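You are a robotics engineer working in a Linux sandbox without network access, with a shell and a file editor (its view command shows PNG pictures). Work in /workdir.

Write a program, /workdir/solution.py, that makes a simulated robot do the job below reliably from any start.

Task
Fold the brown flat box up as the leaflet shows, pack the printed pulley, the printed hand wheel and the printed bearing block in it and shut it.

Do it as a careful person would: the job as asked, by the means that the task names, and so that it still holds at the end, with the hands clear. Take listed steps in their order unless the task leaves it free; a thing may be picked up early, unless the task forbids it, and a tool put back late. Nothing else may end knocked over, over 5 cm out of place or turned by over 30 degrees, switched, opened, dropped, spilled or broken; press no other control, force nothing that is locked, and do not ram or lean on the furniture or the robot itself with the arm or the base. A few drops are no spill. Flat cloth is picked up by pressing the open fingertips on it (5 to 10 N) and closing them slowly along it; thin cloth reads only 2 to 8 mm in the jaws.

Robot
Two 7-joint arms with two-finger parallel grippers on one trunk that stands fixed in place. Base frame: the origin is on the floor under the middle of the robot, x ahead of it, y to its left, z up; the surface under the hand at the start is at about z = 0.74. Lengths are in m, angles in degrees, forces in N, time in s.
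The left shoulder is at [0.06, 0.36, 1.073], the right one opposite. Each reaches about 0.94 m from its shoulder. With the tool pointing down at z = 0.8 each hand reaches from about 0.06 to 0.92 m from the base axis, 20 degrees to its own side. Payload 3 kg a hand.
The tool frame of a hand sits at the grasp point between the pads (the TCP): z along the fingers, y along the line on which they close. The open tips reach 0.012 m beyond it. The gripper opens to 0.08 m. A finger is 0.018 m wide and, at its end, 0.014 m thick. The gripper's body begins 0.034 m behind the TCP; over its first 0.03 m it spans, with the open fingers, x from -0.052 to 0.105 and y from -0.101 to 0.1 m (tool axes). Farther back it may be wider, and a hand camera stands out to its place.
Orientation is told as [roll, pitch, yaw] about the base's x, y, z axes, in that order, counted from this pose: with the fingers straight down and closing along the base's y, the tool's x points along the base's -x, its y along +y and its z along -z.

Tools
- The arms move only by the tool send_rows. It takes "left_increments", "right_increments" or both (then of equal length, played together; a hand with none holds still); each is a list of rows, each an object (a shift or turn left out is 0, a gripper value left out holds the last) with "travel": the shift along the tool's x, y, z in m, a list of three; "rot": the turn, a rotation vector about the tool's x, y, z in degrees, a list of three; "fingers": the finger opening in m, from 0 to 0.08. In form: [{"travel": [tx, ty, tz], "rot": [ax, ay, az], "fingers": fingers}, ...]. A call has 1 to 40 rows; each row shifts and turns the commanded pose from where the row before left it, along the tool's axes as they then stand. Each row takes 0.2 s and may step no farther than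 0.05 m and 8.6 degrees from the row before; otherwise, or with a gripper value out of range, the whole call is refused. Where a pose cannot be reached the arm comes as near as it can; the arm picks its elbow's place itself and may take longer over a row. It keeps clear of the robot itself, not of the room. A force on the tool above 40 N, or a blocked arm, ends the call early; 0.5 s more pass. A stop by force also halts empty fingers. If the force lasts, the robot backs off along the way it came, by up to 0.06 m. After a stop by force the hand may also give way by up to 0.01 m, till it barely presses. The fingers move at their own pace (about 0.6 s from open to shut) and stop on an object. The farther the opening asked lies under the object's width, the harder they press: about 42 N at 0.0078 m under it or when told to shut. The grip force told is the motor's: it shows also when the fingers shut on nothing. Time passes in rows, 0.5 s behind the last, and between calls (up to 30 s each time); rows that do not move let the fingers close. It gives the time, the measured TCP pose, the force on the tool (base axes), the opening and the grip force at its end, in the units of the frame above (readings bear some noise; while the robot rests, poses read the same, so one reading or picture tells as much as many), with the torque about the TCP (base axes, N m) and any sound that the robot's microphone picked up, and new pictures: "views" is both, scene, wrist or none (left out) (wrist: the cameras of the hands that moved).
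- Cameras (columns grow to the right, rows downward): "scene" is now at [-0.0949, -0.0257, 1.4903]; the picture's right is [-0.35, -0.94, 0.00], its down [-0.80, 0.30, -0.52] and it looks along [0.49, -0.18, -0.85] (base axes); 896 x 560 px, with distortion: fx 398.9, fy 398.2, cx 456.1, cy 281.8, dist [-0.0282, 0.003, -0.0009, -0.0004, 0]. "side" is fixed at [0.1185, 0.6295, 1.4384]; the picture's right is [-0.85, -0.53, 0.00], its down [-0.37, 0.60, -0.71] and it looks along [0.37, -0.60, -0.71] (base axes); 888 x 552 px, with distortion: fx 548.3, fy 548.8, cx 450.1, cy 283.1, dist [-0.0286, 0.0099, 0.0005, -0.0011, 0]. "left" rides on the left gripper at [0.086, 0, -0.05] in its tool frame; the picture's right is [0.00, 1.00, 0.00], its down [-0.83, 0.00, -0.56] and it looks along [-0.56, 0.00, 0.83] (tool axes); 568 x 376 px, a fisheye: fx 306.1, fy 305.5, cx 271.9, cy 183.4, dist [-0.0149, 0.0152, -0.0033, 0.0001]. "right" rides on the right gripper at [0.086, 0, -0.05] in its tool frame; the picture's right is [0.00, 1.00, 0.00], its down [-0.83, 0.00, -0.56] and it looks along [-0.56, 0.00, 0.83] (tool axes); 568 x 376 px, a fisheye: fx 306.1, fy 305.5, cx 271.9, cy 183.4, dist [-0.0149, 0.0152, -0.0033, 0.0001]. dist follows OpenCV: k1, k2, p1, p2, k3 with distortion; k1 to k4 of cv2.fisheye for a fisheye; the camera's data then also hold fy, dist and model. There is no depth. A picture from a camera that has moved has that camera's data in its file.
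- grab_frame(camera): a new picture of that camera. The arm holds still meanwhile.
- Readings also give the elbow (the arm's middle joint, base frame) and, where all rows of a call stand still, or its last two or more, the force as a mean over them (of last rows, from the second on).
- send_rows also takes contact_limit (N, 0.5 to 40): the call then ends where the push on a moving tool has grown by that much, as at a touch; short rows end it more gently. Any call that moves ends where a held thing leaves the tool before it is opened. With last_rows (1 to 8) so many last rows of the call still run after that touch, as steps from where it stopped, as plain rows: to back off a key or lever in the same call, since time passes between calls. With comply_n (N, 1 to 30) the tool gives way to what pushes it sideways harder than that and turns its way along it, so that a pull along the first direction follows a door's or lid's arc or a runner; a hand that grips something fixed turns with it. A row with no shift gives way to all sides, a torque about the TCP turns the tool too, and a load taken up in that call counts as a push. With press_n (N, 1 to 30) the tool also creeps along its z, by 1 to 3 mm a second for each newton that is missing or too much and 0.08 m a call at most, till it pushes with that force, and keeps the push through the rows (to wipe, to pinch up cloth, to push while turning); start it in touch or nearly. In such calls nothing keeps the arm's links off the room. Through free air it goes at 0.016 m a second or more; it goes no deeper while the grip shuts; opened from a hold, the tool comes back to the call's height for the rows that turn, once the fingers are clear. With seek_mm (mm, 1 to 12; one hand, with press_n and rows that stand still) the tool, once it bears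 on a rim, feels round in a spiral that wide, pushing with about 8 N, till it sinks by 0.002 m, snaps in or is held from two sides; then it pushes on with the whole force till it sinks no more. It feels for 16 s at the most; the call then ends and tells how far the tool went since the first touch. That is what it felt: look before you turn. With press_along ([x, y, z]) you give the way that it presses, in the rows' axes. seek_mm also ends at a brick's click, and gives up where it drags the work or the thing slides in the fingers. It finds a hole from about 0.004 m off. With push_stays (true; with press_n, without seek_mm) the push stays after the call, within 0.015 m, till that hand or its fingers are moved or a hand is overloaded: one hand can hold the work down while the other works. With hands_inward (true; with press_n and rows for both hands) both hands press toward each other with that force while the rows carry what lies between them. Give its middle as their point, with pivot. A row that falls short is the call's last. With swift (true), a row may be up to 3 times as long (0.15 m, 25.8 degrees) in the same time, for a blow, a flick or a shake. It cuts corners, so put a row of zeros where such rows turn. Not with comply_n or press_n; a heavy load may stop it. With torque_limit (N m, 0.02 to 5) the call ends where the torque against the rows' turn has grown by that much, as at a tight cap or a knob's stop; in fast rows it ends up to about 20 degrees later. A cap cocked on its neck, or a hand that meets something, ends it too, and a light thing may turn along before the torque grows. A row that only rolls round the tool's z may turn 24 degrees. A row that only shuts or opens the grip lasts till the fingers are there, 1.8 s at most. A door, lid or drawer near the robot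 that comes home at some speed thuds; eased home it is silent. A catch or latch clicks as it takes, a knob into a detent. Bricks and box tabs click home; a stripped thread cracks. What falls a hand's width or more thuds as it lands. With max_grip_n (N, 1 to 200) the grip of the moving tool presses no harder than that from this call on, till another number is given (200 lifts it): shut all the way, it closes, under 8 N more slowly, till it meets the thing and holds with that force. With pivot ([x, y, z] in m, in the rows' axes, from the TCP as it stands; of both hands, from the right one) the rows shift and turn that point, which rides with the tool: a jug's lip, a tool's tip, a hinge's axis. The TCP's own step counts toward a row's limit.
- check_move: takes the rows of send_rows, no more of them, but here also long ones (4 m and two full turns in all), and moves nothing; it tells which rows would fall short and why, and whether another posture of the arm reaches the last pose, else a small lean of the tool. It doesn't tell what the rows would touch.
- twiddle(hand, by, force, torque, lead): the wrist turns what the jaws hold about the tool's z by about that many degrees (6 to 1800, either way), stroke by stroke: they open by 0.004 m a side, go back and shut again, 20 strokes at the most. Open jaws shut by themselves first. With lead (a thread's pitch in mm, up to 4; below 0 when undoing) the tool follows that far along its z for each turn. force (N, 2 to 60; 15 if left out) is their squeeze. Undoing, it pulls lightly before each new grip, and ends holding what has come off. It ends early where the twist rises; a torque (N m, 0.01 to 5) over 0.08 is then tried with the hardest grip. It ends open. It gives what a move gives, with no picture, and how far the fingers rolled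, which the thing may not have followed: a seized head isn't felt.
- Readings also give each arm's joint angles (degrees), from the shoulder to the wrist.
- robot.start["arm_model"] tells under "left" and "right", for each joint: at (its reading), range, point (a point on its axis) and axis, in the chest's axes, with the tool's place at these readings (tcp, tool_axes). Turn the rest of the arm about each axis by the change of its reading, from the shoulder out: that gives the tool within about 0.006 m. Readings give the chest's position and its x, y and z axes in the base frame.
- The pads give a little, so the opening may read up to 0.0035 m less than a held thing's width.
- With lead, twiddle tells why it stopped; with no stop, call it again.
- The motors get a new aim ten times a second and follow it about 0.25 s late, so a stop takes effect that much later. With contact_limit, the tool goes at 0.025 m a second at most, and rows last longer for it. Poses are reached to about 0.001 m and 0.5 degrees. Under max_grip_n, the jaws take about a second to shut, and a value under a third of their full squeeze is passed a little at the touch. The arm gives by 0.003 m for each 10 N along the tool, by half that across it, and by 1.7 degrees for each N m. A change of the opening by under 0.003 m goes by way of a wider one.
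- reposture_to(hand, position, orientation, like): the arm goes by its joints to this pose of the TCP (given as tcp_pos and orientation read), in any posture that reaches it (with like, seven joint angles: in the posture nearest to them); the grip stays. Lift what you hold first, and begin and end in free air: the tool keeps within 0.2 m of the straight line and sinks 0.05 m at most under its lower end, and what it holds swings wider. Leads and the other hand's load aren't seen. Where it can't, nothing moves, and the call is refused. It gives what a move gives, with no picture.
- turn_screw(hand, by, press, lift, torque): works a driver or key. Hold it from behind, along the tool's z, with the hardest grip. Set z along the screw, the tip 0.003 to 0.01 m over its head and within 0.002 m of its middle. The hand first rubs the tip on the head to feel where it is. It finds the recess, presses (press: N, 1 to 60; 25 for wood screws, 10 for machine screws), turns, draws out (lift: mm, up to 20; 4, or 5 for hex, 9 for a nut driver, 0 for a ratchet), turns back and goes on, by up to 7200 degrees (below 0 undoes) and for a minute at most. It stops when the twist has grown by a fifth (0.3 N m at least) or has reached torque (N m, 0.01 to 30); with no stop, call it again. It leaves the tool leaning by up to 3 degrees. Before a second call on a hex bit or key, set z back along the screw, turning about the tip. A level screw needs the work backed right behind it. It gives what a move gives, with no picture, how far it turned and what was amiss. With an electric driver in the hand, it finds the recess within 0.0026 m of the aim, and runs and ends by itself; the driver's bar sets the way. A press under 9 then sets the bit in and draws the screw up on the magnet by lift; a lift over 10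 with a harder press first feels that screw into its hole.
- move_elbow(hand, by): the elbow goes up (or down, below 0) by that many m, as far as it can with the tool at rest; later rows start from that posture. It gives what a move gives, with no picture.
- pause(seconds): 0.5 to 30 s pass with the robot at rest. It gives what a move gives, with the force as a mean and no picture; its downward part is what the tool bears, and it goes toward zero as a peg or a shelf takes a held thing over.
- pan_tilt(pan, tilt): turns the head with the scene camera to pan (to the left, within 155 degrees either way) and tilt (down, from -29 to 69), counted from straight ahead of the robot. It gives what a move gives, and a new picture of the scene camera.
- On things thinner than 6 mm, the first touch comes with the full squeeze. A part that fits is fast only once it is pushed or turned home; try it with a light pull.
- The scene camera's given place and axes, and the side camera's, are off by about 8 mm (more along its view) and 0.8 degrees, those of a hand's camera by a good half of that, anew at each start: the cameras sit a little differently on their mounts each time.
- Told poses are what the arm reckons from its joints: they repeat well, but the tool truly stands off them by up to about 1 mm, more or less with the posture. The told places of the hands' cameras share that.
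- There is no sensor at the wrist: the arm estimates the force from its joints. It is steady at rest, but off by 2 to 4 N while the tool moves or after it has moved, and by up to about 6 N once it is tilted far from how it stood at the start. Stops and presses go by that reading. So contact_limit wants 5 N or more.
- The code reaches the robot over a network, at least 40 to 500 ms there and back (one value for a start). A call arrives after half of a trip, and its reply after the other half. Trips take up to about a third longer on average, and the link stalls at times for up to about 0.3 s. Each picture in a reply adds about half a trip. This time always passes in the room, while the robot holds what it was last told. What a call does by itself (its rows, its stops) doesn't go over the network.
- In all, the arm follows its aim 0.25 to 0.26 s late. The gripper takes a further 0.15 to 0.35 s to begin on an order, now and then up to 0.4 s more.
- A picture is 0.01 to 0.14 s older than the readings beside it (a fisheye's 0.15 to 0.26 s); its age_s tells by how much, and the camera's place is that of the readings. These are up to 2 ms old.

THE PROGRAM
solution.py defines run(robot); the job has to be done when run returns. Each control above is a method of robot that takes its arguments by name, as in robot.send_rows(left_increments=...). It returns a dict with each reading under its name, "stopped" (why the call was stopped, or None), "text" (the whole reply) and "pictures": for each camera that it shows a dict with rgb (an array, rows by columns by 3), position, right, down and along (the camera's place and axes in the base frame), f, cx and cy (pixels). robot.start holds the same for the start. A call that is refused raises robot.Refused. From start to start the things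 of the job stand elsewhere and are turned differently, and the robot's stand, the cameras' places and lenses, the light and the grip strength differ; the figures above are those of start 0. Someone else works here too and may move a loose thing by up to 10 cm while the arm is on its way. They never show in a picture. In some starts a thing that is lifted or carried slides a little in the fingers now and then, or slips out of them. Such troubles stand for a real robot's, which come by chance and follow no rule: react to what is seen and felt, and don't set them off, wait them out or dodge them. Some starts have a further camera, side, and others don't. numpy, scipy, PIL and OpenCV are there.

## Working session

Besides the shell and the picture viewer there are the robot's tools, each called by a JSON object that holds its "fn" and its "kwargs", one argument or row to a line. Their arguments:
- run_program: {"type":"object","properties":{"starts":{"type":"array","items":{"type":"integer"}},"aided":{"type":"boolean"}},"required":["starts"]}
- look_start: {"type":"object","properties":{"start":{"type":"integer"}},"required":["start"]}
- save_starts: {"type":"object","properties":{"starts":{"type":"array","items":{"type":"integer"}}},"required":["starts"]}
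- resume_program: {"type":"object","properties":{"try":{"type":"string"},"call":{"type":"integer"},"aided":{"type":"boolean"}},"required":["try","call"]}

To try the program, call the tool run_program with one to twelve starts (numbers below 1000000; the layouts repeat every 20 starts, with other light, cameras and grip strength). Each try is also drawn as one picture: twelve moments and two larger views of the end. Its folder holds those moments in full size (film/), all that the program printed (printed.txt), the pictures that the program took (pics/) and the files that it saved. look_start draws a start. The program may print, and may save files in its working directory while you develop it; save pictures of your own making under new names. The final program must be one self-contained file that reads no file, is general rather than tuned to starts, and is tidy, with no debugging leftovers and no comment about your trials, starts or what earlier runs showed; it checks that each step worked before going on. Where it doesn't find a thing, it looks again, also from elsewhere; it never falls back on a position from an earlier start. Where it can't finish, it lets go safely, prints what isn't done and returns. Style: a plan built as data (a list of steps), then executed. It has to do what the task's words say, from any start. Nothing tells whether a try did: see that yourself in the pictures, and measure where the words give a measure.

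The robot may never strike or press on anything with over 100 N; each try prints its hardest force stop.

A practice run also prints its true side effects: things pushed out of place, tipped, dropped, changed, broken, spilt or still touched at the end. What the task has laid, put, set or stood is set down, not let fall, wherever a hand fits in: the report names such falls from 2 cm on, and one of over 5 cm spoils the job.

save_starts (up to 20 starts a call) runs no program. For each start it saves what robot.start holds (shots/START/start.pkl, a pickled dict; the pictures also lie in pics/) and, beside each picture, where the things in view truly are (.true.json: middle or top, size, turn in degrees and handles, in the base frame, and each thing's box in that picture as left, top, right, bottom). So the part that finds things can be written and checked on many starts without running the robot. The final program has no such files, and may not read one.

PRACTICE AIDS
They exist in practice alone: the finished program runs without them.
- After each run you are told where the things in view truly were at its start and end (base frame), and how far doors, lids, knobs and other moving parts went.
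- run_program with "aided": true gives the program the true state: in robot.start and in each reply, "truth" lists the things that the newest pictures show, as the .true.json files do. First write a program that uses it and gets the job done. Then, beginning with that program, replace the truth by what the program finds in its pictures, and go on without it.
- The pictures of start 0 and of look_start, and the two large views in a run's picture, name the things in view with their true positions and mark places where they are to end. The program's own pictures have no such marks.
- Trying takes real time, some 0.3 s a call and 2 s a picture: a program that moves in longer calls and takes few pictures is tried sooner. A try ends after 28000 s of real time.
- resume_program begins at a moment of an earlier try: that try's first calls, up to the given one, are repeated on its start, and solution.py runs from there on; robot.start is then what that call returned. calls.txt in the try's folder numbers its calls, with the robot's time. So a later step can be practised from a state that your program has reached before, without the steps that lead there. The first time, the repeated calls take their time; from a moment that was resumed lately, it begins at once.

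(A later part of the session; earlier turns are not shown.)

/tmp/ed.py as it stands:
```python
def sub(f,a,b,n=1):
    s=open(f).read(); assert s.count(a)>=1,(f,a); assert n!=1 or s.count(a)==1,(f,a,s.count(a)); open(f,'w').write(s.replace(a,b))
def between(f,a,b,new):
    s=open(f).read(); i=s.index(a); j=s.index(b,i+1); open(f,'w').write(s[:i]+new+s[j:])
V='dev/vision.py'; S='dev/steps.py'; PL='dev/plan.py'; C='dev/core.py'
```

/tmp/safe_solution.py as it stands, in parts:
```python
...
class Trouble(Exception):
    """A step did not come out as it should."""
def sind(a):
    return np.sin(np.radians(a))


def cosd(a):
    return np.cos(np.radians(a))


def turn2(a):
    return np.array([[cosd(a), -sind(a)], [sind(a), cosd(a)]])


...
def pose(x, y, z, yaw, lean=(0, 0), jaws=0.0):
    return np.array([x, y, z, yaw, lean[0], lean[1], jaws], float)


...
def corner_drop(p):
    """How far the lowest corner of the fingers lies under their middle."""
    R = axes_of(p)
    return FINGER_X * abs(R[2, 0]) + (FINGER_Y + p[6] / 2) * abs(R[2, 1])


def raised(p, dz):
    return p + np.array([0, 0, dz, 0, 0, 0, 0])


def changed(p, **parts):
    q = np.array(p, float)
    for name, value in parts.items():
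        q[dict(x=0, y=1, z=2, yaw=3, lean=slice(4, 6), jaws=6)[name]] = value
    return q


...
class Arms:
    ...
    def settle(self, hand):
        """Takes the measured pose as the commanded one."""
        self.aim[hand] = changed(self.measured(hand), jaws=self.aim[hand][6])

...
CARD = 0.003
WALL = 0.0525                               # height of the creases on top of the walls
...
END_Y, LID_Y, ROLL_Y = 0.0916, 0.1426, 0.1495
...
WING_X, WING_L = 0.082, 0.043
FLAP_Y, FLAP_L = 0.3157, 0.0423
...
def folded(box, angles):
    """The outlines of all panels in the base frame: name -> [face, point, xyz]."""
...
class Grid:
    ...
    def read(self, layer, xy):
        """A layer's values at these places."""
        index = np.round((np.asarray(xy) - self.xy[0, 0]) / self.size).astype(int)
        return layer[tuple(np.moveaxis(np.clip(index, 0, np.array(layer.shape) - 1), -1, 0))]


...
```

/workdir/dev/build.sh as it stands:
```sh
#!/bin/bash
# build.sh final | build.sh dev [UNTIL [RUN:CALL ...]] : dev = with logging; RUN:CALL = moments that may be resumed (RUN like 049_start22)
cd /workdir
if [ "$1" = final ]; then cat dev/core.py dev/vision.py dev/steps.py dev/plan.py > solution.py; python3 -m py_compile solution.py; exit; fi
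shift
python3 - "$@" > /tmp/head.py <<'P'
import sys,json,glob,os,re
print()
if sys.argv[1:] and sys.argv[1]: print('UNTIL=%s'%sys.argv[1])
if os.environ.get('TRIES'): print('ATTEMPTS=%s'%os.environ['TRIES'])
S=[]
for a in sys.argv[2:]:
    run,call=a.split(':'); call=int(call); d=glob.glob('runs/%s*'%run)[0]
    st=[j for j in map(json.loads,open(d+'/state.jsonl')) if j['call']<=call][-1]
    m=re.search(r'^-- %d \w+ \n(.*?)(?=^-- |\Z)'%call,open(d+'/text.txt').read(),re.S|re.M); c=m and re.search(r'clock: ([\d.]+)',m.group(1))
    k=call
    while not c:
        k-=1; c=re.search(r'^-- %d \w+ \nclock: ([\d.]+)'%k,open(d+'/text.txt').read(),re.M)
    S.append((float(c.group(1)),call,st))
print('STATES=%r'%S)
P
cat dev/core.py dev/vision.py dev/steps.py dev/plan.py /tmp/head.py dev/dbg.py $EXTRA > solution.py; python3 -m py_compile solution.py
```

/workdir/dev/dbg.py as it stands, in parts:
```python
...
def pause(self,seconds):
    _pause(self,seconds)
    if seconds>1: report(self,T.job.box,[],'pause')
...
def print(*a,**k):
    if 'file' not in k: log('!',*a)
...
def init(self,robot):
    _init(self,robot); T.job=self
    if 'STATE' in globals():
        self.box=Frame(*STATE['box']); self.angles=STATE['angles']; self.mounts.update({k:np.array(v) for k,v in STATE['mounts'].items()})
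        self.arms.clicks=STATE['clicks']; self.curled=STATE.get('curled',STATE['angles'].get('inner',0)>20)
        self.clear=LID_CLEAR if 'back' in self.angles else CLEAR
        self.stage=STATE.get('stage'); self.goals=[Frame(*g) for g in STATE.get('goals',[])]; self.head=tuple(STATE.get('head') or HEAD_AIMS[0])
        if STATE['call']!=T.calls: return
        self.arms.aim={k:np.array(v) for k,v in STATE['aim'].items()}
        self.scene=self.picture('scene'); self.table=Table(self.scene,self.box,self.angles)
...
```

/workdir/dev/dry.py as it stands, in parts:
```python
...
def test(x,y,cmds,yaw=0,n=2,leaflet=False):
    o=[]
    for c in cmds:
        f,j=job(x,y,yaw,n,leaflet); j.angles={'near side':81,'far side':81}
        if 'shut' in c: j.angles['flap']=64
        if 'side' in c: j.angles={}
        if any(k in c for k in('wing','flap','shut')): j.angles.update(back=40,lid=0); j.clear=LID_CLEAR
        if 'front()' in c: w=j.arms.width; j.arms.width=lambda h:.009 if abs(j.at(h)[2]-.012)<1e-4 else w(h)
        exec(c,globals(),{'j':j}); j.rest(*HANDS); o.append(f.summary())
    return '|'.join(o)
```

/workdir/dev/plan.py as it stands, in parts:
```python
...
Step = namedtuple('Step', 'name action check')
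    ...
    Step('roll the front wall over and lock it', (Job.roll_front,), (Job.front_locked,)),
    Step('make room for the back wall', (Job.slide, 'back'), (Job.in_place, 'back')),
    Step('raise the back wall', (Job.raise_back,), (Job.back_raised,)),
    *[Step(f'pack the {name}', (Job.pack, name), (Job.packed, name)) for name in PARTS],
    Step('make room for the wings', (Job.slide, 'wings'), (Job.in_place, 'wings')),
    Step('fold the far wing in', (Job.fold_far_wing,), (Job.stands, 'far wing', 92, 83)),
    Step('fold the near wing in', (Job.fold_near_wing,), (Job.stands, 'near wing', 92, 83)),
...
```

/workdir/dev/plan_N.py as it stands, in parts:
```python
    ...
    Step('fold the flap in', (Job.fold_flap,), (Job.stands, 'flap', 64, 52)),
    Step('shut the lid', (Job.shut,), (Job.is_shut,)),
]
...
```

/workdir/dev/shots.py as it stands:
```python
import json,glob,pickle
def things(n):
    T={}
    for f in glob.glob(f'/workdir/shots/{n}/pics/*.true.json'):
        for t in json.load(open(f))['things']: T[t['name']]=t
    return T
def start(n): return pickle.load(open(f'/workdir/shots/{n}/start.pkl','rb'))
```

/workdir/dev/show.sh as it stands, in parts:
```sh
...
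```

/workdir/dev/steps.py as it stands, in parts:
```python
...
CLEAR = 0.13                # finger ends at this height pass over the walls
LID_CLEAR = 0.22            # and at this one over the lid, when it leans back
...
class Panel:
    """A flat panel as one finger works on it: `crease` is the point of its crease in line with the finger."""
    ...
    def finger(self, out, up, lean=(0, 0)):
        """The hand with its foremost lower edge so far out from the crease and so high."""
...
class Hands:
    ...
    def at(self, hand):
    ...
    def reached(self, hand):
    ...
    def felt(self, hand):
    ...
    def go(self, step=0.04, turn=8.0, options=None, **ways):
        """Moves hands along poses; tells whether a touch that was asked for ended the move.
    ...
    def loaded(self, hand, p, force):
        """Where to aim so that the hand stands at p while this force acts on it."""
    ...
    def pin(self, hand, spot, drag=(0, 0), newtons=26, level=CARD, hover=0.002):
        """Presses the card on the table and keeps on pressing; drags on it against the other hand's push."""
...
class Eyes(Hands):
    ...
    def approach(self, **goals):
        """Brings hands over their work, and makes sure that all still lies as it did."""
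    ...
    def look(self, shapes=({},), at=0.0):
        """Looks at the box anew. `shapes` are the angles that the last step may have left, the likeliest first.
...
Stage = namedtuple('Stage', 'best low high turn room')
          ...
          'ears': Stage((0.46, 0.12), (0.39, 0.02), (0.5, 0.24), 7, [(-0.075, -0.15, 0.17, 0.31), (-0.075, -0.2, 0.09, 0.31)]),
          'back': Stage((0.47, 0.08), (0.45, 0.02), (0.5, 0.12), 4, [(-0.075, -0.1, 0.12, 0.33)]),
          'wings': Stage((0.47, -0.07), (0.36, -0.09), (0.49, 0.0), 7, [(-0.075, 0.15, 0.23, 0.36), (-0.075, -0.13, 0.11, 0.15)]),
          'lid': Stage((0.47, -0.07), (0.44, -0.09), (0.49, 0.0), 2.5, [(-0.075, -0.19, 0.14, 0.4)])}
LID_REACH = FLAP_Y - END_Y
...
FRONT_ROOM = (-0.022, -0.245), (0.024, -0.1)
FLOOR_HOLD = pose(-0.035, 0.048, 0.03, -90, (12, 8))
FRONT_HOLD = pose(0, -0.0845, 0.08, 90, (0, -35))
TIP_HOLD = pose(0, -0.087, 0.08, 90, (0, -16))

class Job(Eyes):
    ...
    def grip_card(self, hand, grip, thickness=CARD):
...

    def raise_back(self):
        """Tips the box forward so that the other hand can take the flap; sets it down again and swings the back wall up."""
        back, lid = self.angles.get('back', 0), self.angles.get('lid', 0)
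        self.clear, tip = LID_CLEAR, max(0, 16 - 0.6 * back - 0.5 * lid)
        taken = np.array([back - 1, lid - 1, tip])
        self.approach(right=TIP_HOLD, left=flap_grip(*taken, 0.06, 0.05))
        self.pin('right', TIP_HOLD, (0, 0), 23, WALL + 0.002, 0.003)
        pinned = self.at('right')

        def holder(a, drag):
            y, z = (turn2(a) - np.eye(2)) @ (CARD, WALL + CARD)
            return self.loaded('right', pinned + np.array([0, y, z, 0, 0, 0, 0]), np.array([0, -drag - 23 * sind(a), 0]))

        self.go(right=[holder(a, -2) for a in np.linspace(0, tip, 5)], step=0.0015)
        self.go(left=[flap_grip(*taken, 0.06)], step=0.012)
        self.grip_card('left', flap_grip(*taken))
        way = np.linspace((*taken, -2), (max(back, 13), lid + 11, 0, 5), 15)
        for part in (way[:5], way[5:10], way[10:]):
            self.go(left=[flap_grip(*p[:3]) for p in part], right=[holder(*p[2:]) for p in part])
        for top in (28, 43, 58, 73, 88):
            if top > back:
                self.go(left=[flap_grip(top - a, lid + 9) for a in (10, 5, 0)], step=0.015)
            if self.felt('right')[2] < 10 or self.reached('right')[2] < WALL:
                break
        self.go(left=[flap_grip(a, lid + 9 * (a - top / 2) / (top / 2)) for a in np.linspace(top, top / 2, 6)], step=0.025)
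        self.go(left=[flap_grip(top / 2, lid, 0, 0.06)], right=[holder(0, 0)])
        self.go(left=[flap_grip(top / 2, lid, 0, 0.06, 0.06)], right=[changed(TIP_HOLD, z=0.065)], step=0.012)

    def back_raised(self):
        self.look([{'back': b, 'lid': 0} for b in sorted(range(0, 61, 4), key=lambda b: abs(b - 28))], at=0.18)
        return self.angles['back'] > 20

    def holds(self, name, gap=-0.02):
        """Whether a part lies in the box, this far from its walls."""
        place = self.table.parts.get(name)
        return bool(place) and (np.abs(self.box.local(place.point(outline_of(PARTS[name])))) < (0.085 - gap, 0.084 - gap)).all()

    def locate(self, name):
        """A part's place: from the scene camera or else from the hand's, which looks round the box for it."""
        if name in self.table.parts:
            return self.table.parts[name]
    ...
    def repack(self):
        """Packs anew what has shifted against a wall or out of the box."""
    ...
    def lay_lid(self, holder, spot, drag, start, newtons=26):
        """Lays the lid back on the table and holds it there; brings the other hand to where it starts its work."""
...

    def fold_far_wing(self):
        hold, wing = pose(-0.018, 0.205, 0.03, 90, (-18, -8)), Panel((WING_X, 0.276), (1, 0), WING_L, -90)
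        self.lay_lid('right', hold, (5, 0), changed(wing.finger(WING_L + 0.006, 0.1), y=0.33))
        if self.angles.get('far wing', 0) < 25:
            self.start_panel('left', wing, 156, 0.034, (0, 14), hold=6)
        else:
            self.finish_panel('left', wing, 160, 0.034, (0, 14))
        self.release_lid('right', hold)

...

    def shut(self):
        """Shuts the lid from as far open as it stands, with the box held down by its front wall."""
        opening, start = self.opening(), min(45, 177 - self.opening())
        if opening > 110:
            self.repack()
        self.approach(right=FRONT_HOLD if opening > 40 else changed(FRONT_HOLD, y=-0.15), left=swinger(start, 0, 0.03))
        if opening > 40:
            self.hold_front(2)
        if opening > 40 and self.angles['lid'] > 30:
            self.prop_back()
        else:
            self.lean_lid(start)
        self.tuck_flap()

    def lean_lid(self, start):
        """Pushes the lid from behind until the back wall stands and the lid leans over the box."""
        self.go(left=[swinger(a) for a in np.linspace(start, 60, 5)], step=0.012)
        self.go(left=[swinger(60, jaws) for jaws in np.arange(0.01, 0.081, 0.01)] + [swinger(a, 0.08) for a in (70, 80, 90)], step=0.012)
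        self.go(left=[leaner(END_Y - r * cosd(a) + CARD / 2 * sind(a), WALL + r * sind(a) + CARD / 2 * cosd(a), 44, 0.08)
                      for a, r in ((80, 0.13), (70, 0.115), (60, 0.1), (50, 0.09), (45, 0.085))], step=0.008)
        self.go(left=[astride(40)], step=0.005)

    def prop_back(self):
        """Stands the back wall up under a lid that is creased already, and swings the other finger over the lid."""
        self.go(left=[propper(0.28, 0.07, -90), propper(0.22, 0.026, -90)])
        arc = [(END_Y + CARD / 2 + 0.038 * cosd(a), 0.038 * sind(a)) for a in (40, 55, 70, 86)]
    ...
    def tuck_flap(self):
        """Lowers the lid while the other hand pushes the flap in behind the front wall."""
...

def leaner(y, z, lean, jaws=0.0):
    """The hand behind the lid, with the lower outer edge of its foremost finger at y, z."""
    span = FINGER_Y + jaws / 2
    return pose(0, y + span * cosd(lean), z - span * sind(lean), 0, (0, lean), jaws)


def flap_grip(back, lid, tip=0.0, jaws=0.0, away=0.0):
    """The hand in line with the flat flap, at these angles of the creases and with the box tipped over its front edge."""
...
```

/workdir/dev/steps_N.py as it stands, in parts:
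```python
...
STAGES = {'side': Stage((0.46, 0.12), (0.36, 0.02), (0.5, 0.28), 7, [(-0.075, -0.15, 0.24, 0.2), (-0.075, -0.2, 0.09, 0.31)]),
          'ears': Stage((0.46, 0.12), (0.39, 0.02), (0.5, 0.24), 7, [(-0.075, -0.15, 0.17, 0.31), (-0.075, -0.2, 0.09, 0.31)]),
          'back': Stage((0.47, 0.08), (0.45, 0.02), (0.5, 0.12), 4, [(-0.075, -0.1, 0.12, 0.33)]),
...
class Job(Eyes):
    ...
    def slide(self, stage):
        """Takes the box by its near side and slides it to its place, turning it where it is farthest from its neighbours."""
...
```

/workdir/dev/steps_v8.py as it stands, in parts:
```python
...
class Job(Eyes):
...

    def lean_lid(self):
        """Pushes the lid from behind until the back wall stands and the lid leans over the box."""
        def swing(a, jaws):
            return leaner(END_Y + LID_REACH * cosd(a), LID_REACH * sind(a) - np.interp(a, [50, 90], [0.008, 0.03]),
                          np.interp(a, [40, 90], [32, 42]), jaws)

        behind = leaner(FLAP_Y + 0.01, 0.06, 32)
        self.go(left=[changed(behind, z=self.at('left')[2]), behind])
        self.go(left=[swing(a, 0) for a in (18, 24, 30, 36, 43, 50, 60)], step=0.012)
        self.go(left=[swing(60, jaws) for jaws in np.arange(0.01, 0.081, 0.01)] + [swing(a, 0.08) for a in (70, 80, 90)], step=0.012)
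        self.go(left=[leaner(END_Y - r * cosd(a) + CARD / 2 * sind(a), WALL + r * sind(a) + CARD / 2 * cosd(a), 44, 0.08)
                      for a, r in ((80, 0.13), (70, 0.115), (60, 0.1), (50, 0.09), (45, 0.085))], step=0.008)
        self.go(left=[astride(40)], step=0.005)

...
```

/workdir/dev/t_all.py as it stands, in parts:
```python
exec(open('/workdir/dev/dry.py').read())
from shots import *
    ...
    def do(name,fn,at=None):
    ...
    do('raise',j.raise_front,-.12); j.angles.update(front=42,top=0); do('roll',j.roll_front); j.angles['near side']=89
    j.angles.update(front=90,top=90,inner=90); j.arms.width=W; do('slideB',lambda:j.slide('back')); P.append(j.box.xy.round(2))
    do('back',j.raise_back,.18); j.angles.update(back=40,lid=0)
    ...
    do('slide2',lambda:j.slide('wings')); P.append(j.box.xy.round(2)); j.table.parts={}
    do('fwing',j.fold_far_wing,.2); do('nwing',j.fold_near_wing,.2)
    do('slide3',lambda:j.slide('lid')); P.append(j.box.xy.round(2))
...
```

```bash
cd /workdir && cp dev/steps_v8.py dev/steps.py && cp dev/plan_v8.py dev/plan.py && cat > /tmp/e.py <<'E'
exec(open('/tmp/ed.py').read())
sub(S,"""          'wings': Stage(""","""          'back': Stage((0.47, 0.08), (0.45, 0.02), (0.5, 0.12), 4, [(-0.075, -0.1, 0.12, 0.33)]),
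          'wings': Stage(""")
sub(S,"""FLOOR_HOLD = pose(-0.035, 0.048, 0.03, -90, (12, 8))
""","""FLOOR_HOLD = pose(-0.035, 0.048, 0.03, -90, (12, 8))
LID_HOLD = pose(-0.018, 0.205, 0.03, 90, (-18, -8))
""")
sub(S,'''    def holds(self, name, gap=-0.02):''','''    def raise_back(self):
        """Tips the box forward until the other hand can take the flat flap, sets it down and swings the back wall upright."""
        hold, start = pose(0, -0.087, 0.08, 90, (0, -16)), self.angles.get('back', 0) + 0.8 * self.angles.get('lid', 0) - 1
        tipped = 16 - 0.6 * start

        def grip(a, jaws=0.0, up=0.02, tip=0.0):
            return flap_grip(a, min(67, 91 - tip - a), jaws, up, tip)

        def holder(tip, drag):
            shift = np.r_[0, (turn2(tip) - np.eye(2)) @ (CARD, WALL + CARD), 0, 0, 0, 0]
            return self.loaded('right', pinned + shift, np.array([0, -drag - 23 * sind(tip), 0]))

        self.approach(right=hold, left=grip(start, 0.06, 0.07, tipped))
        self.pin('right', hold, (0, 0), 23, WALL + 0.002, 0.003)
        pinned = self.at('right')
        self.go(right=[holder(tip, -2) for tip in np.linspace(0, tipped, 5)], step=0.0015)
        self.go(left=[grip(start, 0.06, tip=tipped)], step=0.012)
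        self.grip_card('left', grip(start, tip=tipped))
        way = np.linspace((start, tipped, -2), (22, 0, 5), 20)
        self.go(left=[grip(a, tip=tip) for a, tip, _ in way], right=[holder(tip, drag) for _, tip, drag in way])
        self.swing_back(grip, 22, 96, 36)

    def swing_back(self, grip, start, top, rest):
        """Swings the back wall up by the flap, holds it there while its crease sets, and eases it back before letting go."""
        for end in np.linspace(start, top, 5)[1:]:
            self.go(left=[grip(end - a) for a in (12, 6, 0)], step=0.015)
            if self.felt('right')[2] < 10 or self.reached('right')[2] < WALL:
                self.go(left=[grip(a) for a in np.linspace(end, start, 10)], step=0.015)
                raise Trouble('the box has slipped from under the hand')
        self.arms.pause(3)
        self.go(left=[grip(a) for a in np.linspace(top, rest, 6)[1:]], step=0.025)
        self.go(left=[grip(rest, 0.036)])
        self.go(left=[grip(rest, 0.036, 0.065)])

    def leans(self, least, most):
        """Looks whether the back wall, with the lid in line, stays between these angles."""
        self.look([{'back': b, 'lid': 0} for b in range(0, 61, 4)], at=0.18)
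        return least < self.angles['back'] + 0.8 * self.angles['lid'] < most

    def holds(self, name, gap=-0.02):''')
sub(S,'''    def fold_far_wing(self):
        hold, wing = pose(-0.018, 0.205, 0.03, 90, (-18, -8)), Panel((WING_X, 0.276), (1, 0), WING_L, -90)
        self.approach(right=hold, left=changed(wing.finger(WING_L + 0.006, 0.1), y=0.33))
        self.pin('right', hold, (5, 0))
''','''    def lay_lid(self):
        """Presses the lid back on the table, which has to bear it while its wings and its flap are folded."""
        r, over = LID_HOLD[1] - END_Y, CARD + corner_drop(LID_HOLD) + 0.002
        arc = [pose(LID_HOLD[0], *((END_Y, 0) + turn2(a) @ (r, over)), 90, LID_HOLD[4:6] + a * np.array([0.25, -0.1]))
               for a in np.linspace(self.angles['back'] + 12, 0, 8)]
        self.approach(right=arc[0])
        self.go(right=arc, step=0.01)
        self.pin('right', LID_HOLD, newtons=14)
        self.arms.pause(8)
        self.go(right=arc[::-1], step=0.006)

    def fold_far_wing(self):
        wing = Panel((WING_X, 0.276), (1, 0), WING_L, -90)
        self.approach(right=LID_HOLD, left=changed(wing.finger(WING_L + 0.006, 0.1), y=0.33))
        self.pin('right', LID_HOLD, (5, 0))
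''')
between(S,"    def shut(self):","    def lean_lid(self):",'''    def shut(self):
        """Shuts the lid from as far open as it stands, with the box held down by its front wall."""
        opening, hold = self.opening(), pose(0, -0.0845, 0.08, 90, (0, -35))

        def grip(a, jaws=0.0, up=0.022):
            return flap_grip(a, 90 - self.angles['flap'] - 0.72 * a, jaws, up)

        if opening > 168:
            self.repack()
        self.approach(right=hold if opening > 40 else changed(hold, y=-0.15),
                      left=grip(0, 0.036, 0.065) if opening > 168 else raised(leaner(FLAP_Y + 0.01, 0.06, 32), 0.07))
        if opening > 40:
            self.pin('right', hold, (0, 2), 23, WALL + 0.003, 0.003)
        if opening > 168:
            self.arms.settle('left')
            self.go(left=[grip(0, 0.036)], step=0.02)
            self.grip_card('left', grip(0))
            self.swing_back(grip, 0, 72, 26)
        if opening > 40 and self.angles['lid'] > 30:
            self.prop_back()
        else:
            self.lean_lid()
        self.tuck_flap()

''')
sub(S,'''def leaner(y, z, lean, jaws=0.0):''','''def flap_grip(a, lean, jaws, up, tip=0.0):
    """The hand on the flap, so far up from its crease, with the lid raised by `a` and the box tipped over its front edge."""
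    edge = np.array([-END_Y - CARD / 2, 0])
    crease = edge + turn2(tip) @ ((END_Y, CARD / 2) + turn2(a) @ (LID_REACH, 0) - edge)
    return pose(0, *(crease + up * np.array([sind(lean), cosd(lean)])), 0, (0, lean), jaws)


def leaner(y, z, lean, jaws=0.0):''')
sub(PL,"""    *[Step(f'pack the""","""    Step('make room for the back wall', (Job.slide, 'back'), (Job.in_place, 'back')),
    Step('raise the back wall', (Job.raise_back,), (Job.leans, 20, 60)),
    *[Step(f'pack the""")
sub(PL,"""    Step('fold the far wing in',""","""    Step('lay the lid back', (Job.lay_lid,), (Job.leans, -6, 6)),
    Step('fold the far wing in',""")
sub('dev/dbg.py',"        self.clear=LID_CLEAR if 'back' in self.angles else CLEAR\n","")
sub('dev/dry.py',"if any(k in c for k in('wing','flap','shut')): j.angles.update(back=40,lid=0); j.clear=LID_CLEAR","j.angles.update(back=36*('lay_lid' in c),lid=0)")
sub('dev/t_all.py',"j.angles.update(back=40,lid=0)","j.angles.update(back=36,lid=0)")
sub('dev/t_all.py',"    do('fwing',","    do('lay',j.lay_lid,.18); j.angles.update(back=0)\n    do('fwing',")
E
python3 /tmp/e.py; grep -n "shut the lid" dev/plan.py
cat > /tmp/t1.py <<'E'
exec(open('/workdir/dev/dry.py').read())
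for x,y,yaw in((.47,.12,0),(.43,.02,0),(.45,.02,0),(.43,.12,4),(.45,.14,-4),(.5,.14,4),(.5,.02,-4),(.47,.2,0),(.47,.24,0)):
    print(x,y,yaw,test(x,y,['j.raise_back()'],yaw))
for x,y,yaw in((.47,-.07,0),(.36,-.09,0),(.36,0,7),(.49,0,-7),(.49,-.09,7),(.44,-.09,0),(.44,0,0),(.49,0,0)):
    print(x,y,yaw,test(x,y,['j.lay_lid()','j.shut()'],yaw))
E
OMP_NUM_THREADS=1 python3 /tmp/t1.py
```

```text
26:    Step('raise the back wall and shut the lid', (Job.shut,), (Job.is_shut,)),
0.47 0.12 0 c 65 a 65 f 30 s 0 j25 w 12
0.43 0.02 0 c 48 a 48 f -1 s 0 j19 w  7
0.45 0.02 0 c 52 a 52 f  2 s 0 j22 w  8
0.43 0.12 4 c 65 a 65 f 24 s 0 j16 w 10
0.45 0.14 -4 c 65 a 65 f 39 s 0 j25 w  9
0.5 0.14 4 c 65 a 65 f 31 s 0 j27 w 18
0.5 0.02 -4 c 65 a 65 f 11 s 0 j34 w 10
0.47 0.2 0 c 65 a 65 f 46 s 0 j26 w 16
0.47 0.24 0 c 65 a 65 f 53 s 0 j25 w 19
0.47 -0.07 0 c304 a304 f274 s 0 j34 w  7|c 61 a 61 f 46 s 0 j22 w 10
0.36 -0.09 0 c244 a244 f322 s 0 j24 w  4|c  4 a  4 f 27 s795 j 0 w-33
0.36 0 7 c174 a174 f251 s 0 j28 w 11|c 57 a 57 f 41 s28 j 0 w 11
0.49 0 -7 c247 a247 f204 s 0 j37 w 22|c 78 a 78 f 60 s 0 j26 w 10
0.49 -0.09 7 c316 a316 f298 s 0 j34 w  1|c 61 a 61 f 47 s 0 j18 w  4
0.44 -0.09 0 c295 a295 f297 s 0 j31 w  3|c 57 a 57 f 41 s 0 j18 w  8
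0.44 0 0 c238 a238 f218 s 0 j34 w 16|c 67 a 67 f 51 s 0 j15 w  8
0.49 0 0 c258 a258 f209 s 0 j36 w 17|c 76 a 76 f 59 s 0 j24 w 12
```

```bash
cd /workdir && python3 - <<'E'
exec(open('/tmp/ed.py').read())
sub(S,"hold, start = pose(0, -0.087, 0.08, 90, (0, -16))","hold, start = pose(0, -0.087, 0.08, 90, (0, -20))")
sub(S,"min(67, 91 - tip - a)","np.clip(91 - tip - a, 0, 67)")
sub(S,"self.swing_back(grip, 22, 96, 36)","self.swing_back(grip, 22, 95, 36)")
E
cat > /tmp/t1.py <<'E'
exec(open('/workdir/dev/dry.py').read())
from multiprocessing import Pool
def one(a): return '%.2f %.2f %3d '%a+test(a[0],a[1],['j.raise_back()'],a[2])
A=[(x,y,yaw) for x in (.37,.4,.43,.46,.51) for y in (0,.04,.12,.24) for yaw in (-8,8)]
with Pool(4) as p: print(*p.map(one,A),sep='\n')
E
nproc; OMP_NUM_THREADS=1 python3 /tmp/t1.py
```

```text
2
0.37 0.00  -8 c-17 a-17 f-11 s 0 j15 w  3
0.37 0.00   8 c -5 a -5 f -6 s 9 j 0 w 10
0.37 0.04  -8 c  7 a  7 f  0 s 0 j16 w -4
0.37 0.04   8 c 17 a 17 f  4 s 0 j 0 w  7
0.37 0.12  -8 c 92 a 92 f 49 s 0 j16 w -6
0.37 0.12   8 c 72 a 72 f 33 s 0 j 4 w  5
0.37 0.24  -8 c 92 a 92 f 86 s 0 j13 w  2
0.37 0.24   8 c 92 a 92 f 67 s 0 j 8 w  9
0.40 0.00  -8 c  0 a  0 f -3 s 0 j18 w  2
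0.40 0.00   8 c  7 a  7 f -0 s 0 j 5 w 11
0.40 0.04  -8 c 35 a 35 f 12 s 0 j21 w -2
0.40 0.04   8 c 29 a 29 f 10 s 0 j 5 w  8
0.40 0.12  -8 c 92 a 92 f 52 s 0 j20 w -3
0.40 0.12   8 c 75 a 75 f 36 s 0 j 8 w  7
0.40 0.24  -8 c 92 a 92 f 85 s 0 j17 w  4
0.40 0.24   8 c 92 a 92 f 67 s 0 j12 w 12
0.43 0.00  -8 c 21 a 21 f  6 s 0 j22 w  3
0.43 0.00   8 c 18 a 18 f  5 s 0 j10 w 12
0.43 0.04  -8 c 54 a 54 f 22 s 0 j24 w -0
0.43 0.04   8 c 38 a 38 f 16 s 0 j10 w 11
0.43 0.12  -8 c 92 a 92 f 54 s 0 j24 w -0
0.43 0.12   8 c 77 a 77 f 38 s 0 j13 w 10
0.43 0.24  -8 c 92 a 92 f 85 s 0 j21 w  6
0.43 0.24   8 c 92 a 92 f 67 s 0 j16 w 15
0.46 0.00  -8 c 39 a 39 f 15 s 0 j26 w  4
0.46 0.00   8 c 27 a 27 f 10 s 0 j15 w 14
0.46 0.04  -8 c 67 a 67 f 29 s 0 j28 w  2
0.46 0.04   8 c 45 a 45 f 20 s 0 j15 w 13
0.46 0.12  -8 c 92 a 92 f 56 s 0 j29 w  3
0.46 0.12   8 c 79 a 79 f 41 s 0 j18 w 13
0.46 0.24  -8 c 92 a 92 f 84 s 0 j26 w  9
0.46 0.24   8 c 92 a 92 f 67 s 0 j21 w 18
0.51 0.00  -8 c 59 a 59 f 27 s 0 j32 w  7
0.51 0.00   8 c 38 a 38 f 18 s 0 j23 w 18
0.51 0.04  -8 c 80 a 80 f 38 s 0 j34 w  7
0.51 0.04   8 c 53 a 53 f 26 s 0 j23 w 18
0.51 0.12  -8 c 92 a 92 f 60 s 0 j36 w  8
0.51 0.12   8 c 80 a 80 f 44 s 0 j25 w 18
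0.51 0.24  -8 c 92 a 92 f 84 s 0 j34 w 14
0.51 0.24   8 c 92 a 92 f 68 s 0 j28 w 23
```

```bash
cd /workdir && python3 - <<'E'
exec(open('/tmp/ed.py').read())
sub('dev/t_all.py',"j.arms.width=W; do('slideB',lambda:j.slide('back')); P.append(j.box.xy.round(2))","j.arms.width=W")
E
(OMP_NUM_THREADS=1 python3 dev/t_all.py "range(0,10)" > /tmp/a0.txt 2>&1 &  OMP_NUM_THREADS=1 python3 dev/t_all.py "range(10,20)" > /tmp/a1.txt 2>&1; wait); cat /tmp/a0.txt /tmp/a1.txt | cut -c1-330; grep -h "ok roll the front" runs/05[89]*/log.txt | sed 's/.*sh[01].[0-9]* //; s/ err.*//' | tr '\n' ' '
```

```text
0 [0.39 0.13] [0.46 0.12] [ 0.42 -0.06] [ 0.46 -0.07] nwing: f13
1 [0.46 0.12] [0.45 0.12] [ 0.47 -0.07] [ 0.47 -0.07] nwing: f14
2 [0.46 0.13] [0.45 0.13] [ 0.47 -0.07] [ 0.47 -0.01] nwing: f14
3 [0.41 0.2 ] [0.45 0.14] [ 0.42 -0.06] [ 0.44 -0.  ] near: f17 | hand wheel: j2 | nwing: f13 | flap: f10
4 [0.46 0.12] [0.45 0.12] [ 0.47 -0.07] [ 0.47 -0.07] near: f17 | nwing: f14
5 [0.5  0.13] [0.49 0.13] [ 0.47 -0.07] [ 0.47 -0.07] near: f20 | nwing: f14
6 [0.4  0.15] [0.46 0.18] [ 0.42 -0.07] [ 0.47 -0.07] nwing: f14
7 [0.37 0.2 ] [0.43 0.2 ] [ 0.39 -0.07] [ 0.47 -0.03] near: f18 | nwing: f13
8 [0.42 0.23] [0.47 0.19] [ 0.43 -0.07] [ 0.47 -0.01] near: f16 | far: L12 | fwing: L14 | nwing: f14
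9 [0.39 0.12] [0.46 0.12] [ 0.4  -0.07] [ 0.47 -0.03] near: f19 | far: L15 | nwing: f13
10 [0.44 0.2 ] [0.43 0.2 ] [ 0.47 -0.07] [ 0.47 -0.02] near: f19 | nwing: f14
11 [0.46 0.12] [0.45 0.12] [ 0.47 -0.07] [ 0.47 -0.07] nwing: f14
12 [0.42 0.12] [0.41 0.12] [ 0.47 -0.07] [ 0.47 -0.07] near: f16 | nwing: f14
13 [0.46 0.12] [0.45 0.12] [ 0.47 -0.07] [ 0.47 -0.07] near: f19 | nwing: f14
14 [0.47 0.12] [0.46 0.12] [ 0.47 -0.07] [ 0.47 -0.07] nwing: f14
15 [0.5  0.22] [0.49 0.22] [ 0.47 -0.07] [ 0.47 -0.01] near: f19 | nwing: f14
16 [0.46 0.12] [0.45 0.12] [ 0.47 -0.07] [ 0.47 -0.07] near: f19 | nwing: f14
17 [0.47 0.15] [0.48 0.14] [ 0.47 -0.07] [ 0.47 -0.07] nwing: f14
18 [0.46 0.18] [0.5  0.15] [ 0.47 -0.06] [ 0.44 -0.  ] near: f18 | nwing: f14 | flap: f10
19 [0.47 0.15] [0.48 0.14] [ 0.47 -0.07] [ 0.47 -0.01] near: f17 | nwing: f14
grep: runs/05[89]*/log.txt: No such file or directory
```

```bash
cd /workdir && python3 - <<'E'
exec(open('/tmp/ed.py').read())
sub(S,"""          'back': Stage((0.47, 0.08), (0.45, 0.02), (0.5, 0.12), 4, [(-0.075, -0.1, 0.12, 0.33)]),\n""","")
sub(S,"'ears': Stage((0.46, 0.12), (0.39, 0.02)","'ears': Stage((0.46, 0.12), (0.39, 0.06)")
sub(PL,"""    Step('make room for the back wall', (Job.slide, 'back'), (Job.in_place, 'back')),\n""","")
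sub(PL,"'raise the back wall and shut the lid'","'shut the lid'")
E
TRIES=2 dev/build.sh dev "" 057_start101:279
```

```text
(no output)
```

{"fn": "resume_program", "kwargs": {
  "try": "057_start101",
  "call": 279,
  "aided": true
}}

```text
start 101: the program ran to its end; ended at 1226 s after 315 calls; force stops 0; side effects: none; picture: runs/063_start101/film.png
truly, at the start (base frame, m): brown flat box middle [0.525, 0.082, 0.741], turned 32.0 degrees; printed pulley middle [0.72, -0.213, 0.75], turned 57.0 degrees; brown flat box inside top [0.524, 0.083, 0.743], turned 32.0 degrees; printed hand wheel middle [0.568, -0.245, 0.75], turned -73.0 degrees; printed bearing block middle [0.542, -0.161, 0.75], turned 73.0 degrees; brown flat box back wall middle [0.462, 0.181, 0.741], turned to -0.0 degrees (shut 90.0, open 0.0); brown flat box right back ear middle [0.556, 0.24, 0.741], turned to 0.0 degrees (shut 90.0, open 0.0); brown flat box right side middle [0.619, 0.142, 0.741], turned to -0.0 degrees (shut 90.0, open 0.0); brown flat box left back ear middle [0.367, 0.12, 0.741], turned to 0.0 degrees (shut 90.0, open 0.0); cloth tray middle [0.65, -0.46, 0.76], turned -90.0 degrees; brown flat box lid middle [0.402, 0.275, 0.741], turned to -0.0 degrees (shut 90.0, open 0.0); brown flat box left side middle [0.43, 0.022, 0.741], turned to 0.0 degrees (shut 90.0, open 0.0); brown flat box right lid wing middle [0.486, 0.333, 0.741], turned to 0.0 degrees (shut 90.0, open 0.0); brown flat box front wall middle [0.588, -0.017, 0.741], turned to -0.0 degrees (shut 90.0, open 0.0); brown flat box left lid wing middle [0.314, 0.223, 0.741], turned to 0.0 degrees (shut 90.0, open 0.0); brown flat box right front ear middle [0.682, 0.043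, 0.741], turned to -0.0 degrees (shut 90.0, open 0.0)
truly, at the end (base frame, m): brown flat box middle [0.468, -0.068, 0.741], turned -1.0 degrees; printed pulley middle [0.426, -0.041, 0.753], turned 50.0 degrees; brown flat box inside top [0.468, -0.066, 0.743], turned -1.0 degrees; printed hand wheel middle [0.508, -0.04, 0.753], turned -65.0 degrees; printed bearing block middle [0.464, -0.096, 0.753], turned 0.0 degrees; brown flat box wall top middle [0.467, -0.156, 0.793], turned to 89.2 degrees (shut 90.0, open 0.0); brown flat box right front ear middle [0.525, -0.157, 0.767], turned to 89.6 degrees (shut 90.0, open 0.0); brown flat box front wall middle [0.467, -0.16, 0.767], turned to 89.4 degrees (shut 90.0, open 0.0); brown flat box inner wall middle [0.467, -0.153, 0.767], turned to 90.0 degrees (shut 90.0, open 0.0); cloth tray middle [0.65, -0.46, 0.76], turned -90.0 degrees; brown flat box right side middle [0.555, -0.069, 0.767], turned to 89.2 degrees (shut 90.0, open 0.0); brown flat box lid flap middle [0.472, 0.256, 0.769], turned to 65.3 degrees (shut 90.0, open 0.0); brown flat box left side middle [0.381, -0.067, 0.767], turned to 89.2 degrees (shut 90.0, open 0.0); brown flat box right back ear middle [0.528, 0.02, 0.767], turned to 88.3 degrees (shut 90.0, open 0.0); brown flat box right lid wing middle [0.552, 0.163, 0.767], turned to 92.8 degrees (shut 90.0, open 0.0); brown flat box left back ear middle [0.411, 0.022, 0.767], turned to 88.2 degrees (shut 90.0, open 0.0)
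truly, parts that move: brown flat box back wall turns from 90 (shut) to 0 (open) degrees: -0 at the start, -1.9 to 87.9 on the way, 3.8 at the end; brown flat box right back ear turns from 90 (shut) to 0 (open) degrees: 0 at the start, 0 to 88.7 on the way, 88.3 at the end; brown flat box right side turns from 90 (shut) to 0 (open) degrees: -0 at the start, -0 to 89.2 on the way, 89.2 at the end; brown flat box left back ear turns from 90 (shut) to 0 (open) degrees: 0 at the start, 0 to 88.5 on the way, 88.2 at the end; brown flat box lid turns from 90 (shut) to 0 (open) degrees: -0 at the start, -2.5 to 15 on the way, -2.2 at the end; brown flat box left side turns from 90 (shut) to 0 (open) degrees: 0 at the start, 0 to 89.5 on the way, 89.2 at the end; brown flat box right lid wing turns from 90 (shut) to 0 (open) degrees: 0 at the start, 0 to 156.8 on the way, 92.8 at the end; brown flat box front wall turns from 90 (shut) to 0 (open) degrees: -0 at the start, -0 to 89.5 on the way, 89.4 at the end
Not done: shut the lid
```

```bash
cd /workdir; dev/show.sh 063; W=170 dev/show.sh -v 063_start101 280 304; n=$(grep -n "lay the lid back" runs/063_start101/log.txt | head -1 | cut -d: -f1); sed -n "$n,+14p" runs/063_start101/log.txt | cut -c1-190;  n=$(grep -n "shut the lid" runs/063_start101/log.txt | head -1 | cut -d: -f1); sed -n "$n,+45p" runs/063_start101/log.txt | cut -c1-190
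```

```text
== runs/063_start101
>c280 ok raise the back wall 0.86 (0.446 0.120 6) err[1 -0] -0.3 top=81/89
>c304 ok pack the pulley 0.92 (0.445 0.120 6) err[2 -0] -0.1 top=81/89 part [-44 26] true [-42 24 13]
>c322 ok pack the hand wheel 0.92 (0.445 0.120 6) err[2 -0] -0.1 top=80/89 part [42 28] true [41 27 13]
>c340 ok pack the bearing block 0.92 (0.445 0.120 6) err[2 -0] -0.1 top=80/89 part [-4 -29] true [-4 -30 13]
>c358 ok make room for the wings 0.96 (0.468 -0.070 1) err[1 0] -0.6 top=79/89
>c374 ok lay the lid back 0.97 (0.468 -0.070 1) err[1 0] -0.6 top=79/89
>c390 ok far wing in 0.94 (0.475 -0.071 3) err[1 0] -0.6 top=79/89 Rw=93/93
>c420 ok near wing in 0.95 (0.491 -0.072 6) err[-0 0] 0.0 top=78/89 Lw=91/92
>c462 ok make room for the lid 0.94 (0.469 -0.071 0) err[0 1] -0.1 top=77/89 lid=-2/-1
>c477 ok flap in 0.95 (0.469 -0.071 0) err[0 -0] -0.1 top=77/89 flap=66/65
>c508 FAIL shut the lid 0.98 (0.468 -0.070 -1) err[-0 -0] 0.6 top=77/89
>c550 FAIL shut the lid 0.98 (0.468 -0.067 -1) err[0 -1] -0.1 top=76/89
! Not done: shut the lid
>c280 raise the back wall J1 [-57 -13]
c281 raise_back R[0.9 -86.4 78.9] e[0.9 0.6 -1.1] F[0 -1 1] L[0.1 364.0 140.6] e[0.1 0.2 -1.2] F[-0 0 2] w60.1  | Lbe=88 Ls=89 Rbe=88 Rfe=90 Rs=89 box=[1 0 1] y-1 t0 fw=8
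c283 pin R[-0.3 -87.2 60.6] e[-0.3 -0.2 0.1] F[-1 -0 1]  | 
c284 pin R[-0.7 -87.8 55.3] e[1.8 1.2 6.4] F[1 0 15]  | bw=-1
c285 pin R[-0.9 -88.9 55.1] e[2.0 0.7 9.4] F[-1 1 21]  | box=[1 0 3] y-1 t2 bw=-2 lid=-1
c286 raise_back R[-0.8 -104.0 52.7] e[1.8 -0.2 8.1] F[-1 -3 18]  | box=[2 -5 29] y-1 t18
c287 raise_back L[0.4 318.7 121.7] e[0.4 1.0 -0.6] F[-1 -0 3] w60.1  | box=[2 -5 30] y-1 t19
c288 grip_card L[-0.2 318.6 122.2] e[-0.2 0.8 -0.1] F[-0 1 3] w2.5/39  | box=[2 -4 30] y-1 t19 flap=9
c289 raise_back L[0.5 319.6 92.7] e[0.5 1.8 -0.5] F[1 3 2] w2.5/39 R[-0.5 -88.5 55.0] e[2.0 -0.9 8.9] F[-1 -4 21]  | box=[2 1 3] y-1 t1 flap=-0 lid=11
c290 swing_back L[-0.5 279.5 158.7] e[-0.5 1.3 -0.2] F[-2 3 3] w2.5/40  | box=[1 0 2] y-1 t1 flap=-4 lid=15
c291 swing_back L[-0.7 221.4 209.7] e[-0.7 1.9 0.3] F[-1 1 1] w2.5/39  | box=[2 -0 2] y-1 t1 lid=14
c292 swing_back L[-1.1 149.3 238.8] e[-1.1 1.4 -0.2] F[0 0 2] w2.5/39  | box=[2 -0 1] y-1 t0 lid=12
c293 swing_back L[-2.0 73.6 245.2] e[-2.0 1.5 0.5] F[-1 1 4] w2.5/40  | bw=87 flap=-7 lid=10
c294 pause  | bw=88 lid=8
c295 swing_back L[-0.5 290.1 144.4] e[-0.5 0.8 -0.3] F[-2 1 2] w2.5/39  | box=[2 -0 0] y-1 t0 flap=-1 lid=-1
c296 swing_back L[-0.2 290.2 144.5] e[-0.2 0.9 -0.2] F[-2 -0 1] w35.7  | box=[2 -0 1] y-1 t0
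c297 swing_back L[-0.6 326.7 170.4] e[-0.6 0.5 -0.1] F[1 -1 3] w35.7  | box=[2 -0 0] y-1 t0
c298 rest L[148.4 364.0 220.3] e[0.2 -0.2 0.3] F[-2 0 1] R[54.2 -430.8 219.9] e[0.4 -0.6 -0.1] F[-0 1 0]  | box=[1 -1 0] y-1 t0 bw=33
c300 view R[-19.0 127.2 180.5] e[-0.6 -0.7 0.5] F[1 -2 -0] w79.7  | 
c303 rest R[54.3 -431.0 220.3] e[0.5 -0.8 0.3] F[-0 1 0]  | 
< ok raise the back wall sh0.86 (0.446 0.120 6) err[1 -0] -0.3 top=81/89
>c304 pack the pulley J1 [-52 -14]
>c374 t759 lay the lid back J1 [-52 4]
  c375 t763 lay_lid R[-18.7 167.0 86.9] e[-0.7 0.6 1.0] F[-0 -1 0]  | box=[1 0 0] y-1 t0
  c377 t768 lay_lid R[-18.5 205.4 11.5] e[-0.5 0.4 1.1] F[-0 -1 1]  | bw=3 lid=-2
  c378 t768 pin R[-18.0 205.2 10.6] e[0.0 0.2 0.2] F[-0 -1 1]  | 
  c379 t770 pin R[-17.6 205.1 6.3] e[1.6 1.6 5.0] F[1 1 12]  | bw=-0 flap=0 lid=0
  c380 t771 pin R[-17.7 205.1 5.9] e[1.5 1.2 5.6] F[0 -2 13]  | 
  c381 t780 pause  | 
  c382 t785 lay_lid R[-17.7 166.9 86.3] e[0.3 0.5 0.4] F[1 -2 1]  | 
  c383 t788 rest R[80.3 -229.8 222.2] e[0.6 0.6 2.2] F[1 0 2]  | 
  c386 t794 view R[14.2 168.8 178.9] e[-0.7 0.6 -1.1] F[0 -1 0] w80.0  | 
  c389 t800 rest R[79.0 -230.9 219.9] e[-0.7 -0.5 -0.1] F[0 0 -0]  | Lfe=90
< ok lay the lid back sh0.97 (0.468 -0.070 1) err[1 0] -0.6 top=79/89
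>c390 t800 fold the far wing in J1 [-52 -0]
  c391 t804 fold_far_wing R[-17.9 205.0 29.0] e[0.1 -0.0 -1.0] F[0 -1 2] L[143.1 329.3 99.7] e[-1.4 -0.7 -0.3] F[-0 0 3]  | 
  c393 t806 pin R[-17.6 205.1 11.0] e[0.4 0.1 0.6] F[1 -1 2]  | 
>c508 t1025 shut the lid J1 [-70 -3]
  c509 t1027 rest L[82.7 570.4 220.0] e[0.7 -0.2 0.0] F[-1 -1 2]  | box=[0 -0 0] y-0 t0
  c512 t1032 view R[26.6 -0.7 178.9] e[-0.4 -0.8 -1.1] F[1 -2 1] w79.7  | box=[0 -0 0] y0 t0
  c515 t1038 rest R[81.9 -229.5 217.9] e[-0.6 -0.8 -2.1] F[0 1 -0]  | 
  c516 t1042 shut R[-0.4 -84.3 78.7] e[-0.4 0.2 -1.3] F[1 -3 1] L[0.1 341.4 61.6] e[0.1 -0.2 0.5] F[-1 -0 2] w36.0  | 
  c518 t1043 pin R[-0.0 -84.2 63.6] e[-0.0 0.3 -0.1] F[1 -2 2]  | 
  c519 t1044 pin R[0.1 -85.2 58.5] e[2.8 0.1 7.5] F[3 1 23]  | box=[0 -0 2] y0 t1 lid=-1
  c520 t1046 pin R[0.1 -84.3 58.8] e[2.0 -0.7 7.7] F[1 -3 24]  | box=[0 -0 0] y0 t0
  c521 t1047 shut L[-0.1 324.5 21.5] e[-0.1 0.0 -0.2] F[0 1 3] w36.0  | 
  c522 t1048 grip_card L[-0.3 324.7 21.7] e[-0.3 0.2 0.0] F[-0 -0 2] w2.5/38  | flap=66
  c523 t1051 swing_back L[1.2 309.3 92.6] e[1.2 0.5 0.2] F[-1 0 1] w2.5/39  | box=[0 -0 1] y0 t0 flap=61
  c524 t1053 swing_back L[1.2 272.7 154.7] e[1.2 0.7 -0.5] F[-1 2 0] w2.5/39  | flap=56 lid=2
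  c525 t1055 swing_back L[1.6 218.5 204.0] e[1.6 1.1 0.0] F[-2 1 2] w2.5/39  | flap=50 lid=5
  c526 t1058 swing_back L[2.1 151.7 234.3] e[2.1 1.3 0.3] F[-1 1 2] w2.5/39  | box=[1 -0 1] y-1 t0 flap=45 lid=7
  c527 t1061 pause  | box=[0 -0 1] y0 t0
  c528 t1064 swing_back L[1.1 295.3 122.4] e[1.1 0.5 0.8] F[-2 -1 1] w2.5/39  | box=[0 -0 0] y0 t0 flap=59 lid=1
  c529 t1066 swing_back L[0.7 295.5 122.5] e[0.7 0.7 0.9] F[-1 -1 2] w35.7  | lid=-1
  c530 t1067 swing_back L[-0.1 299.0 165.1] e[-0.1 0.6 0.6] F[-0 -0 2] w35.7  | 
  c531 t1069 lean_lid L[0.3 336.8 53.3] e[0.3 -0.4 0.4] F[-1 -1 3]  | flap=66
  c532 t1073 lean_lid L[0.6 215.4 173.1] e[0.6 0.8 0.5] F[-1 -2 1]  | flap=65 lid=-2
  c533 t1078 lean_lid L[1.4 132.4 159.5] e[1.4 1.1 1.2] F[1 -0 1] w80.0  | bw=4
  c534 t1082 lean_lid L[1.7 71.3 78.2] e[1.7 0.2 1.7] F[-1 -2 4] w80.0  | 
  c535 t1083 lean_lid L[1.8 65.6 73.3] e[1.8 0.3 2.1] F[0 0 2] w80.0  | 
  c536 t1084 tuck_flap R[-2.0 -83.2 60.9] e[-0.1 0.3 -0.1] F[1 -3 1]  | box=[-1 1 0] y0 t0
  c537 t1087 tuck_flap R[-0.4 -159.0 91.4] e[-0.4 -0.6 -0.5] F[1 -2 0]  | 
  c538 t1090 tuck_flap L[1.3 62.5 49.9] e[1.6 0.5 0.9] F[-0 -2 4] w80.0  | 
  c539 t1091 tuck_flap R[-0.1 -126.5 96.6] e[-0.1 -0.0 0.7] F[-0 -4 0]  | 
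  c540 t1096 tuck_flap R[-0.3 -86.2 62.0] e[-0.3 0.3 0.1] F[1 -2 1]  | 
  c541 t1098 tuck_flap L[1.7 60.1 44.5] e[2.3 -0.3 1.3] F[1 -1 3] w80.0  | 
  c542 t1099 tuck_flap L[1.6 58.9 42.0] e[2.2 -0.7 1.9] F[1 -1 1] w80.0 R[-0.5 -91.3 62.7] e[-0.5 0.2 0.8] F[1 -1 1]  | 
  c543 t1101 tuck_flap R[0.3 -143.7 63.0] e[0.3 -0.2 1.1] F[0 -1 1]  | 
  c544 t1106 tuck_flap L[1.8 54.0 43.0] e[2.5 -0.3 1.7] F[1 -1 1] w80.0  | 
  c545 t1112 pause  | 
  c546 t1114 tuck_flap L[1.3 54.2 54.6] e[2.0 -0.1 1.3] F[1 -1 1] w80.0  | 
  c547 t1116 tuck_flap L[1.4 54.3 134.9] e[2.1 -0.0 1.6] F[-1 1 2] w80.0  | 
  c548 t1120 rest L[78.7 572.6 218.8] e[-0.3 1.4 -1.2] F[-1 2 1] R[82.2 -229.0 221.1] e[-0.3 -0.3 1.1] F[-0 -1 -0]  | 
< FAIL shut the lid sh0.98 (0.468 -0.070 -1) err[-0 -0] 0.6 top=77/89
>c550 t1123 shut the lid J1 [-33 -0]
  c551 t1126 rest L[75.9 570.6 220.1] e[-0.1 -0.2 0.1] F[-1 -1 4]  | box=[-0 -0 0] y1 t0
  c554 t1132 view R[25.6 0.3 181.1] e[-1.4 -0.0 1.1] F[1 -3 0] w79.7  | 
  c557 t1137 rest R[83.8 -229.7 221.1] e[-0.6 -0.5 1.1] F[0 -1 0]  | 
  c558 t1141 shut R[-0.7 -84.3 80.6] e[-0.7 0.2 0.6] F[2 -1 1] L[0.1 339.9 62.8] e[0.1 -1.6 1.6] F[-1 -1 4] w36.0  | 
  c560 t1142 pin R[0.2 -84.2 63.9] e[0.2 0.3 0.3] F[2 -1 2]  | 
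  c561 t1144 pin R[0.5 -84.9 58.8] e[3.2 0.5 7.7] F[4 2 20]  | box=[-0 -0 2] y1 t1
  c562 t1145 pin R[0.4 -84.3 58.5] e[2.4 -0.6 8.4] F[2 -1 24]  | box=[-0 -0 0] y1 t0
  c563 t1146 shut L[-0.1 324.7 21.5] e[-0.1 0.2 -0.2] F[0 -2 2] w36.0  | 
```

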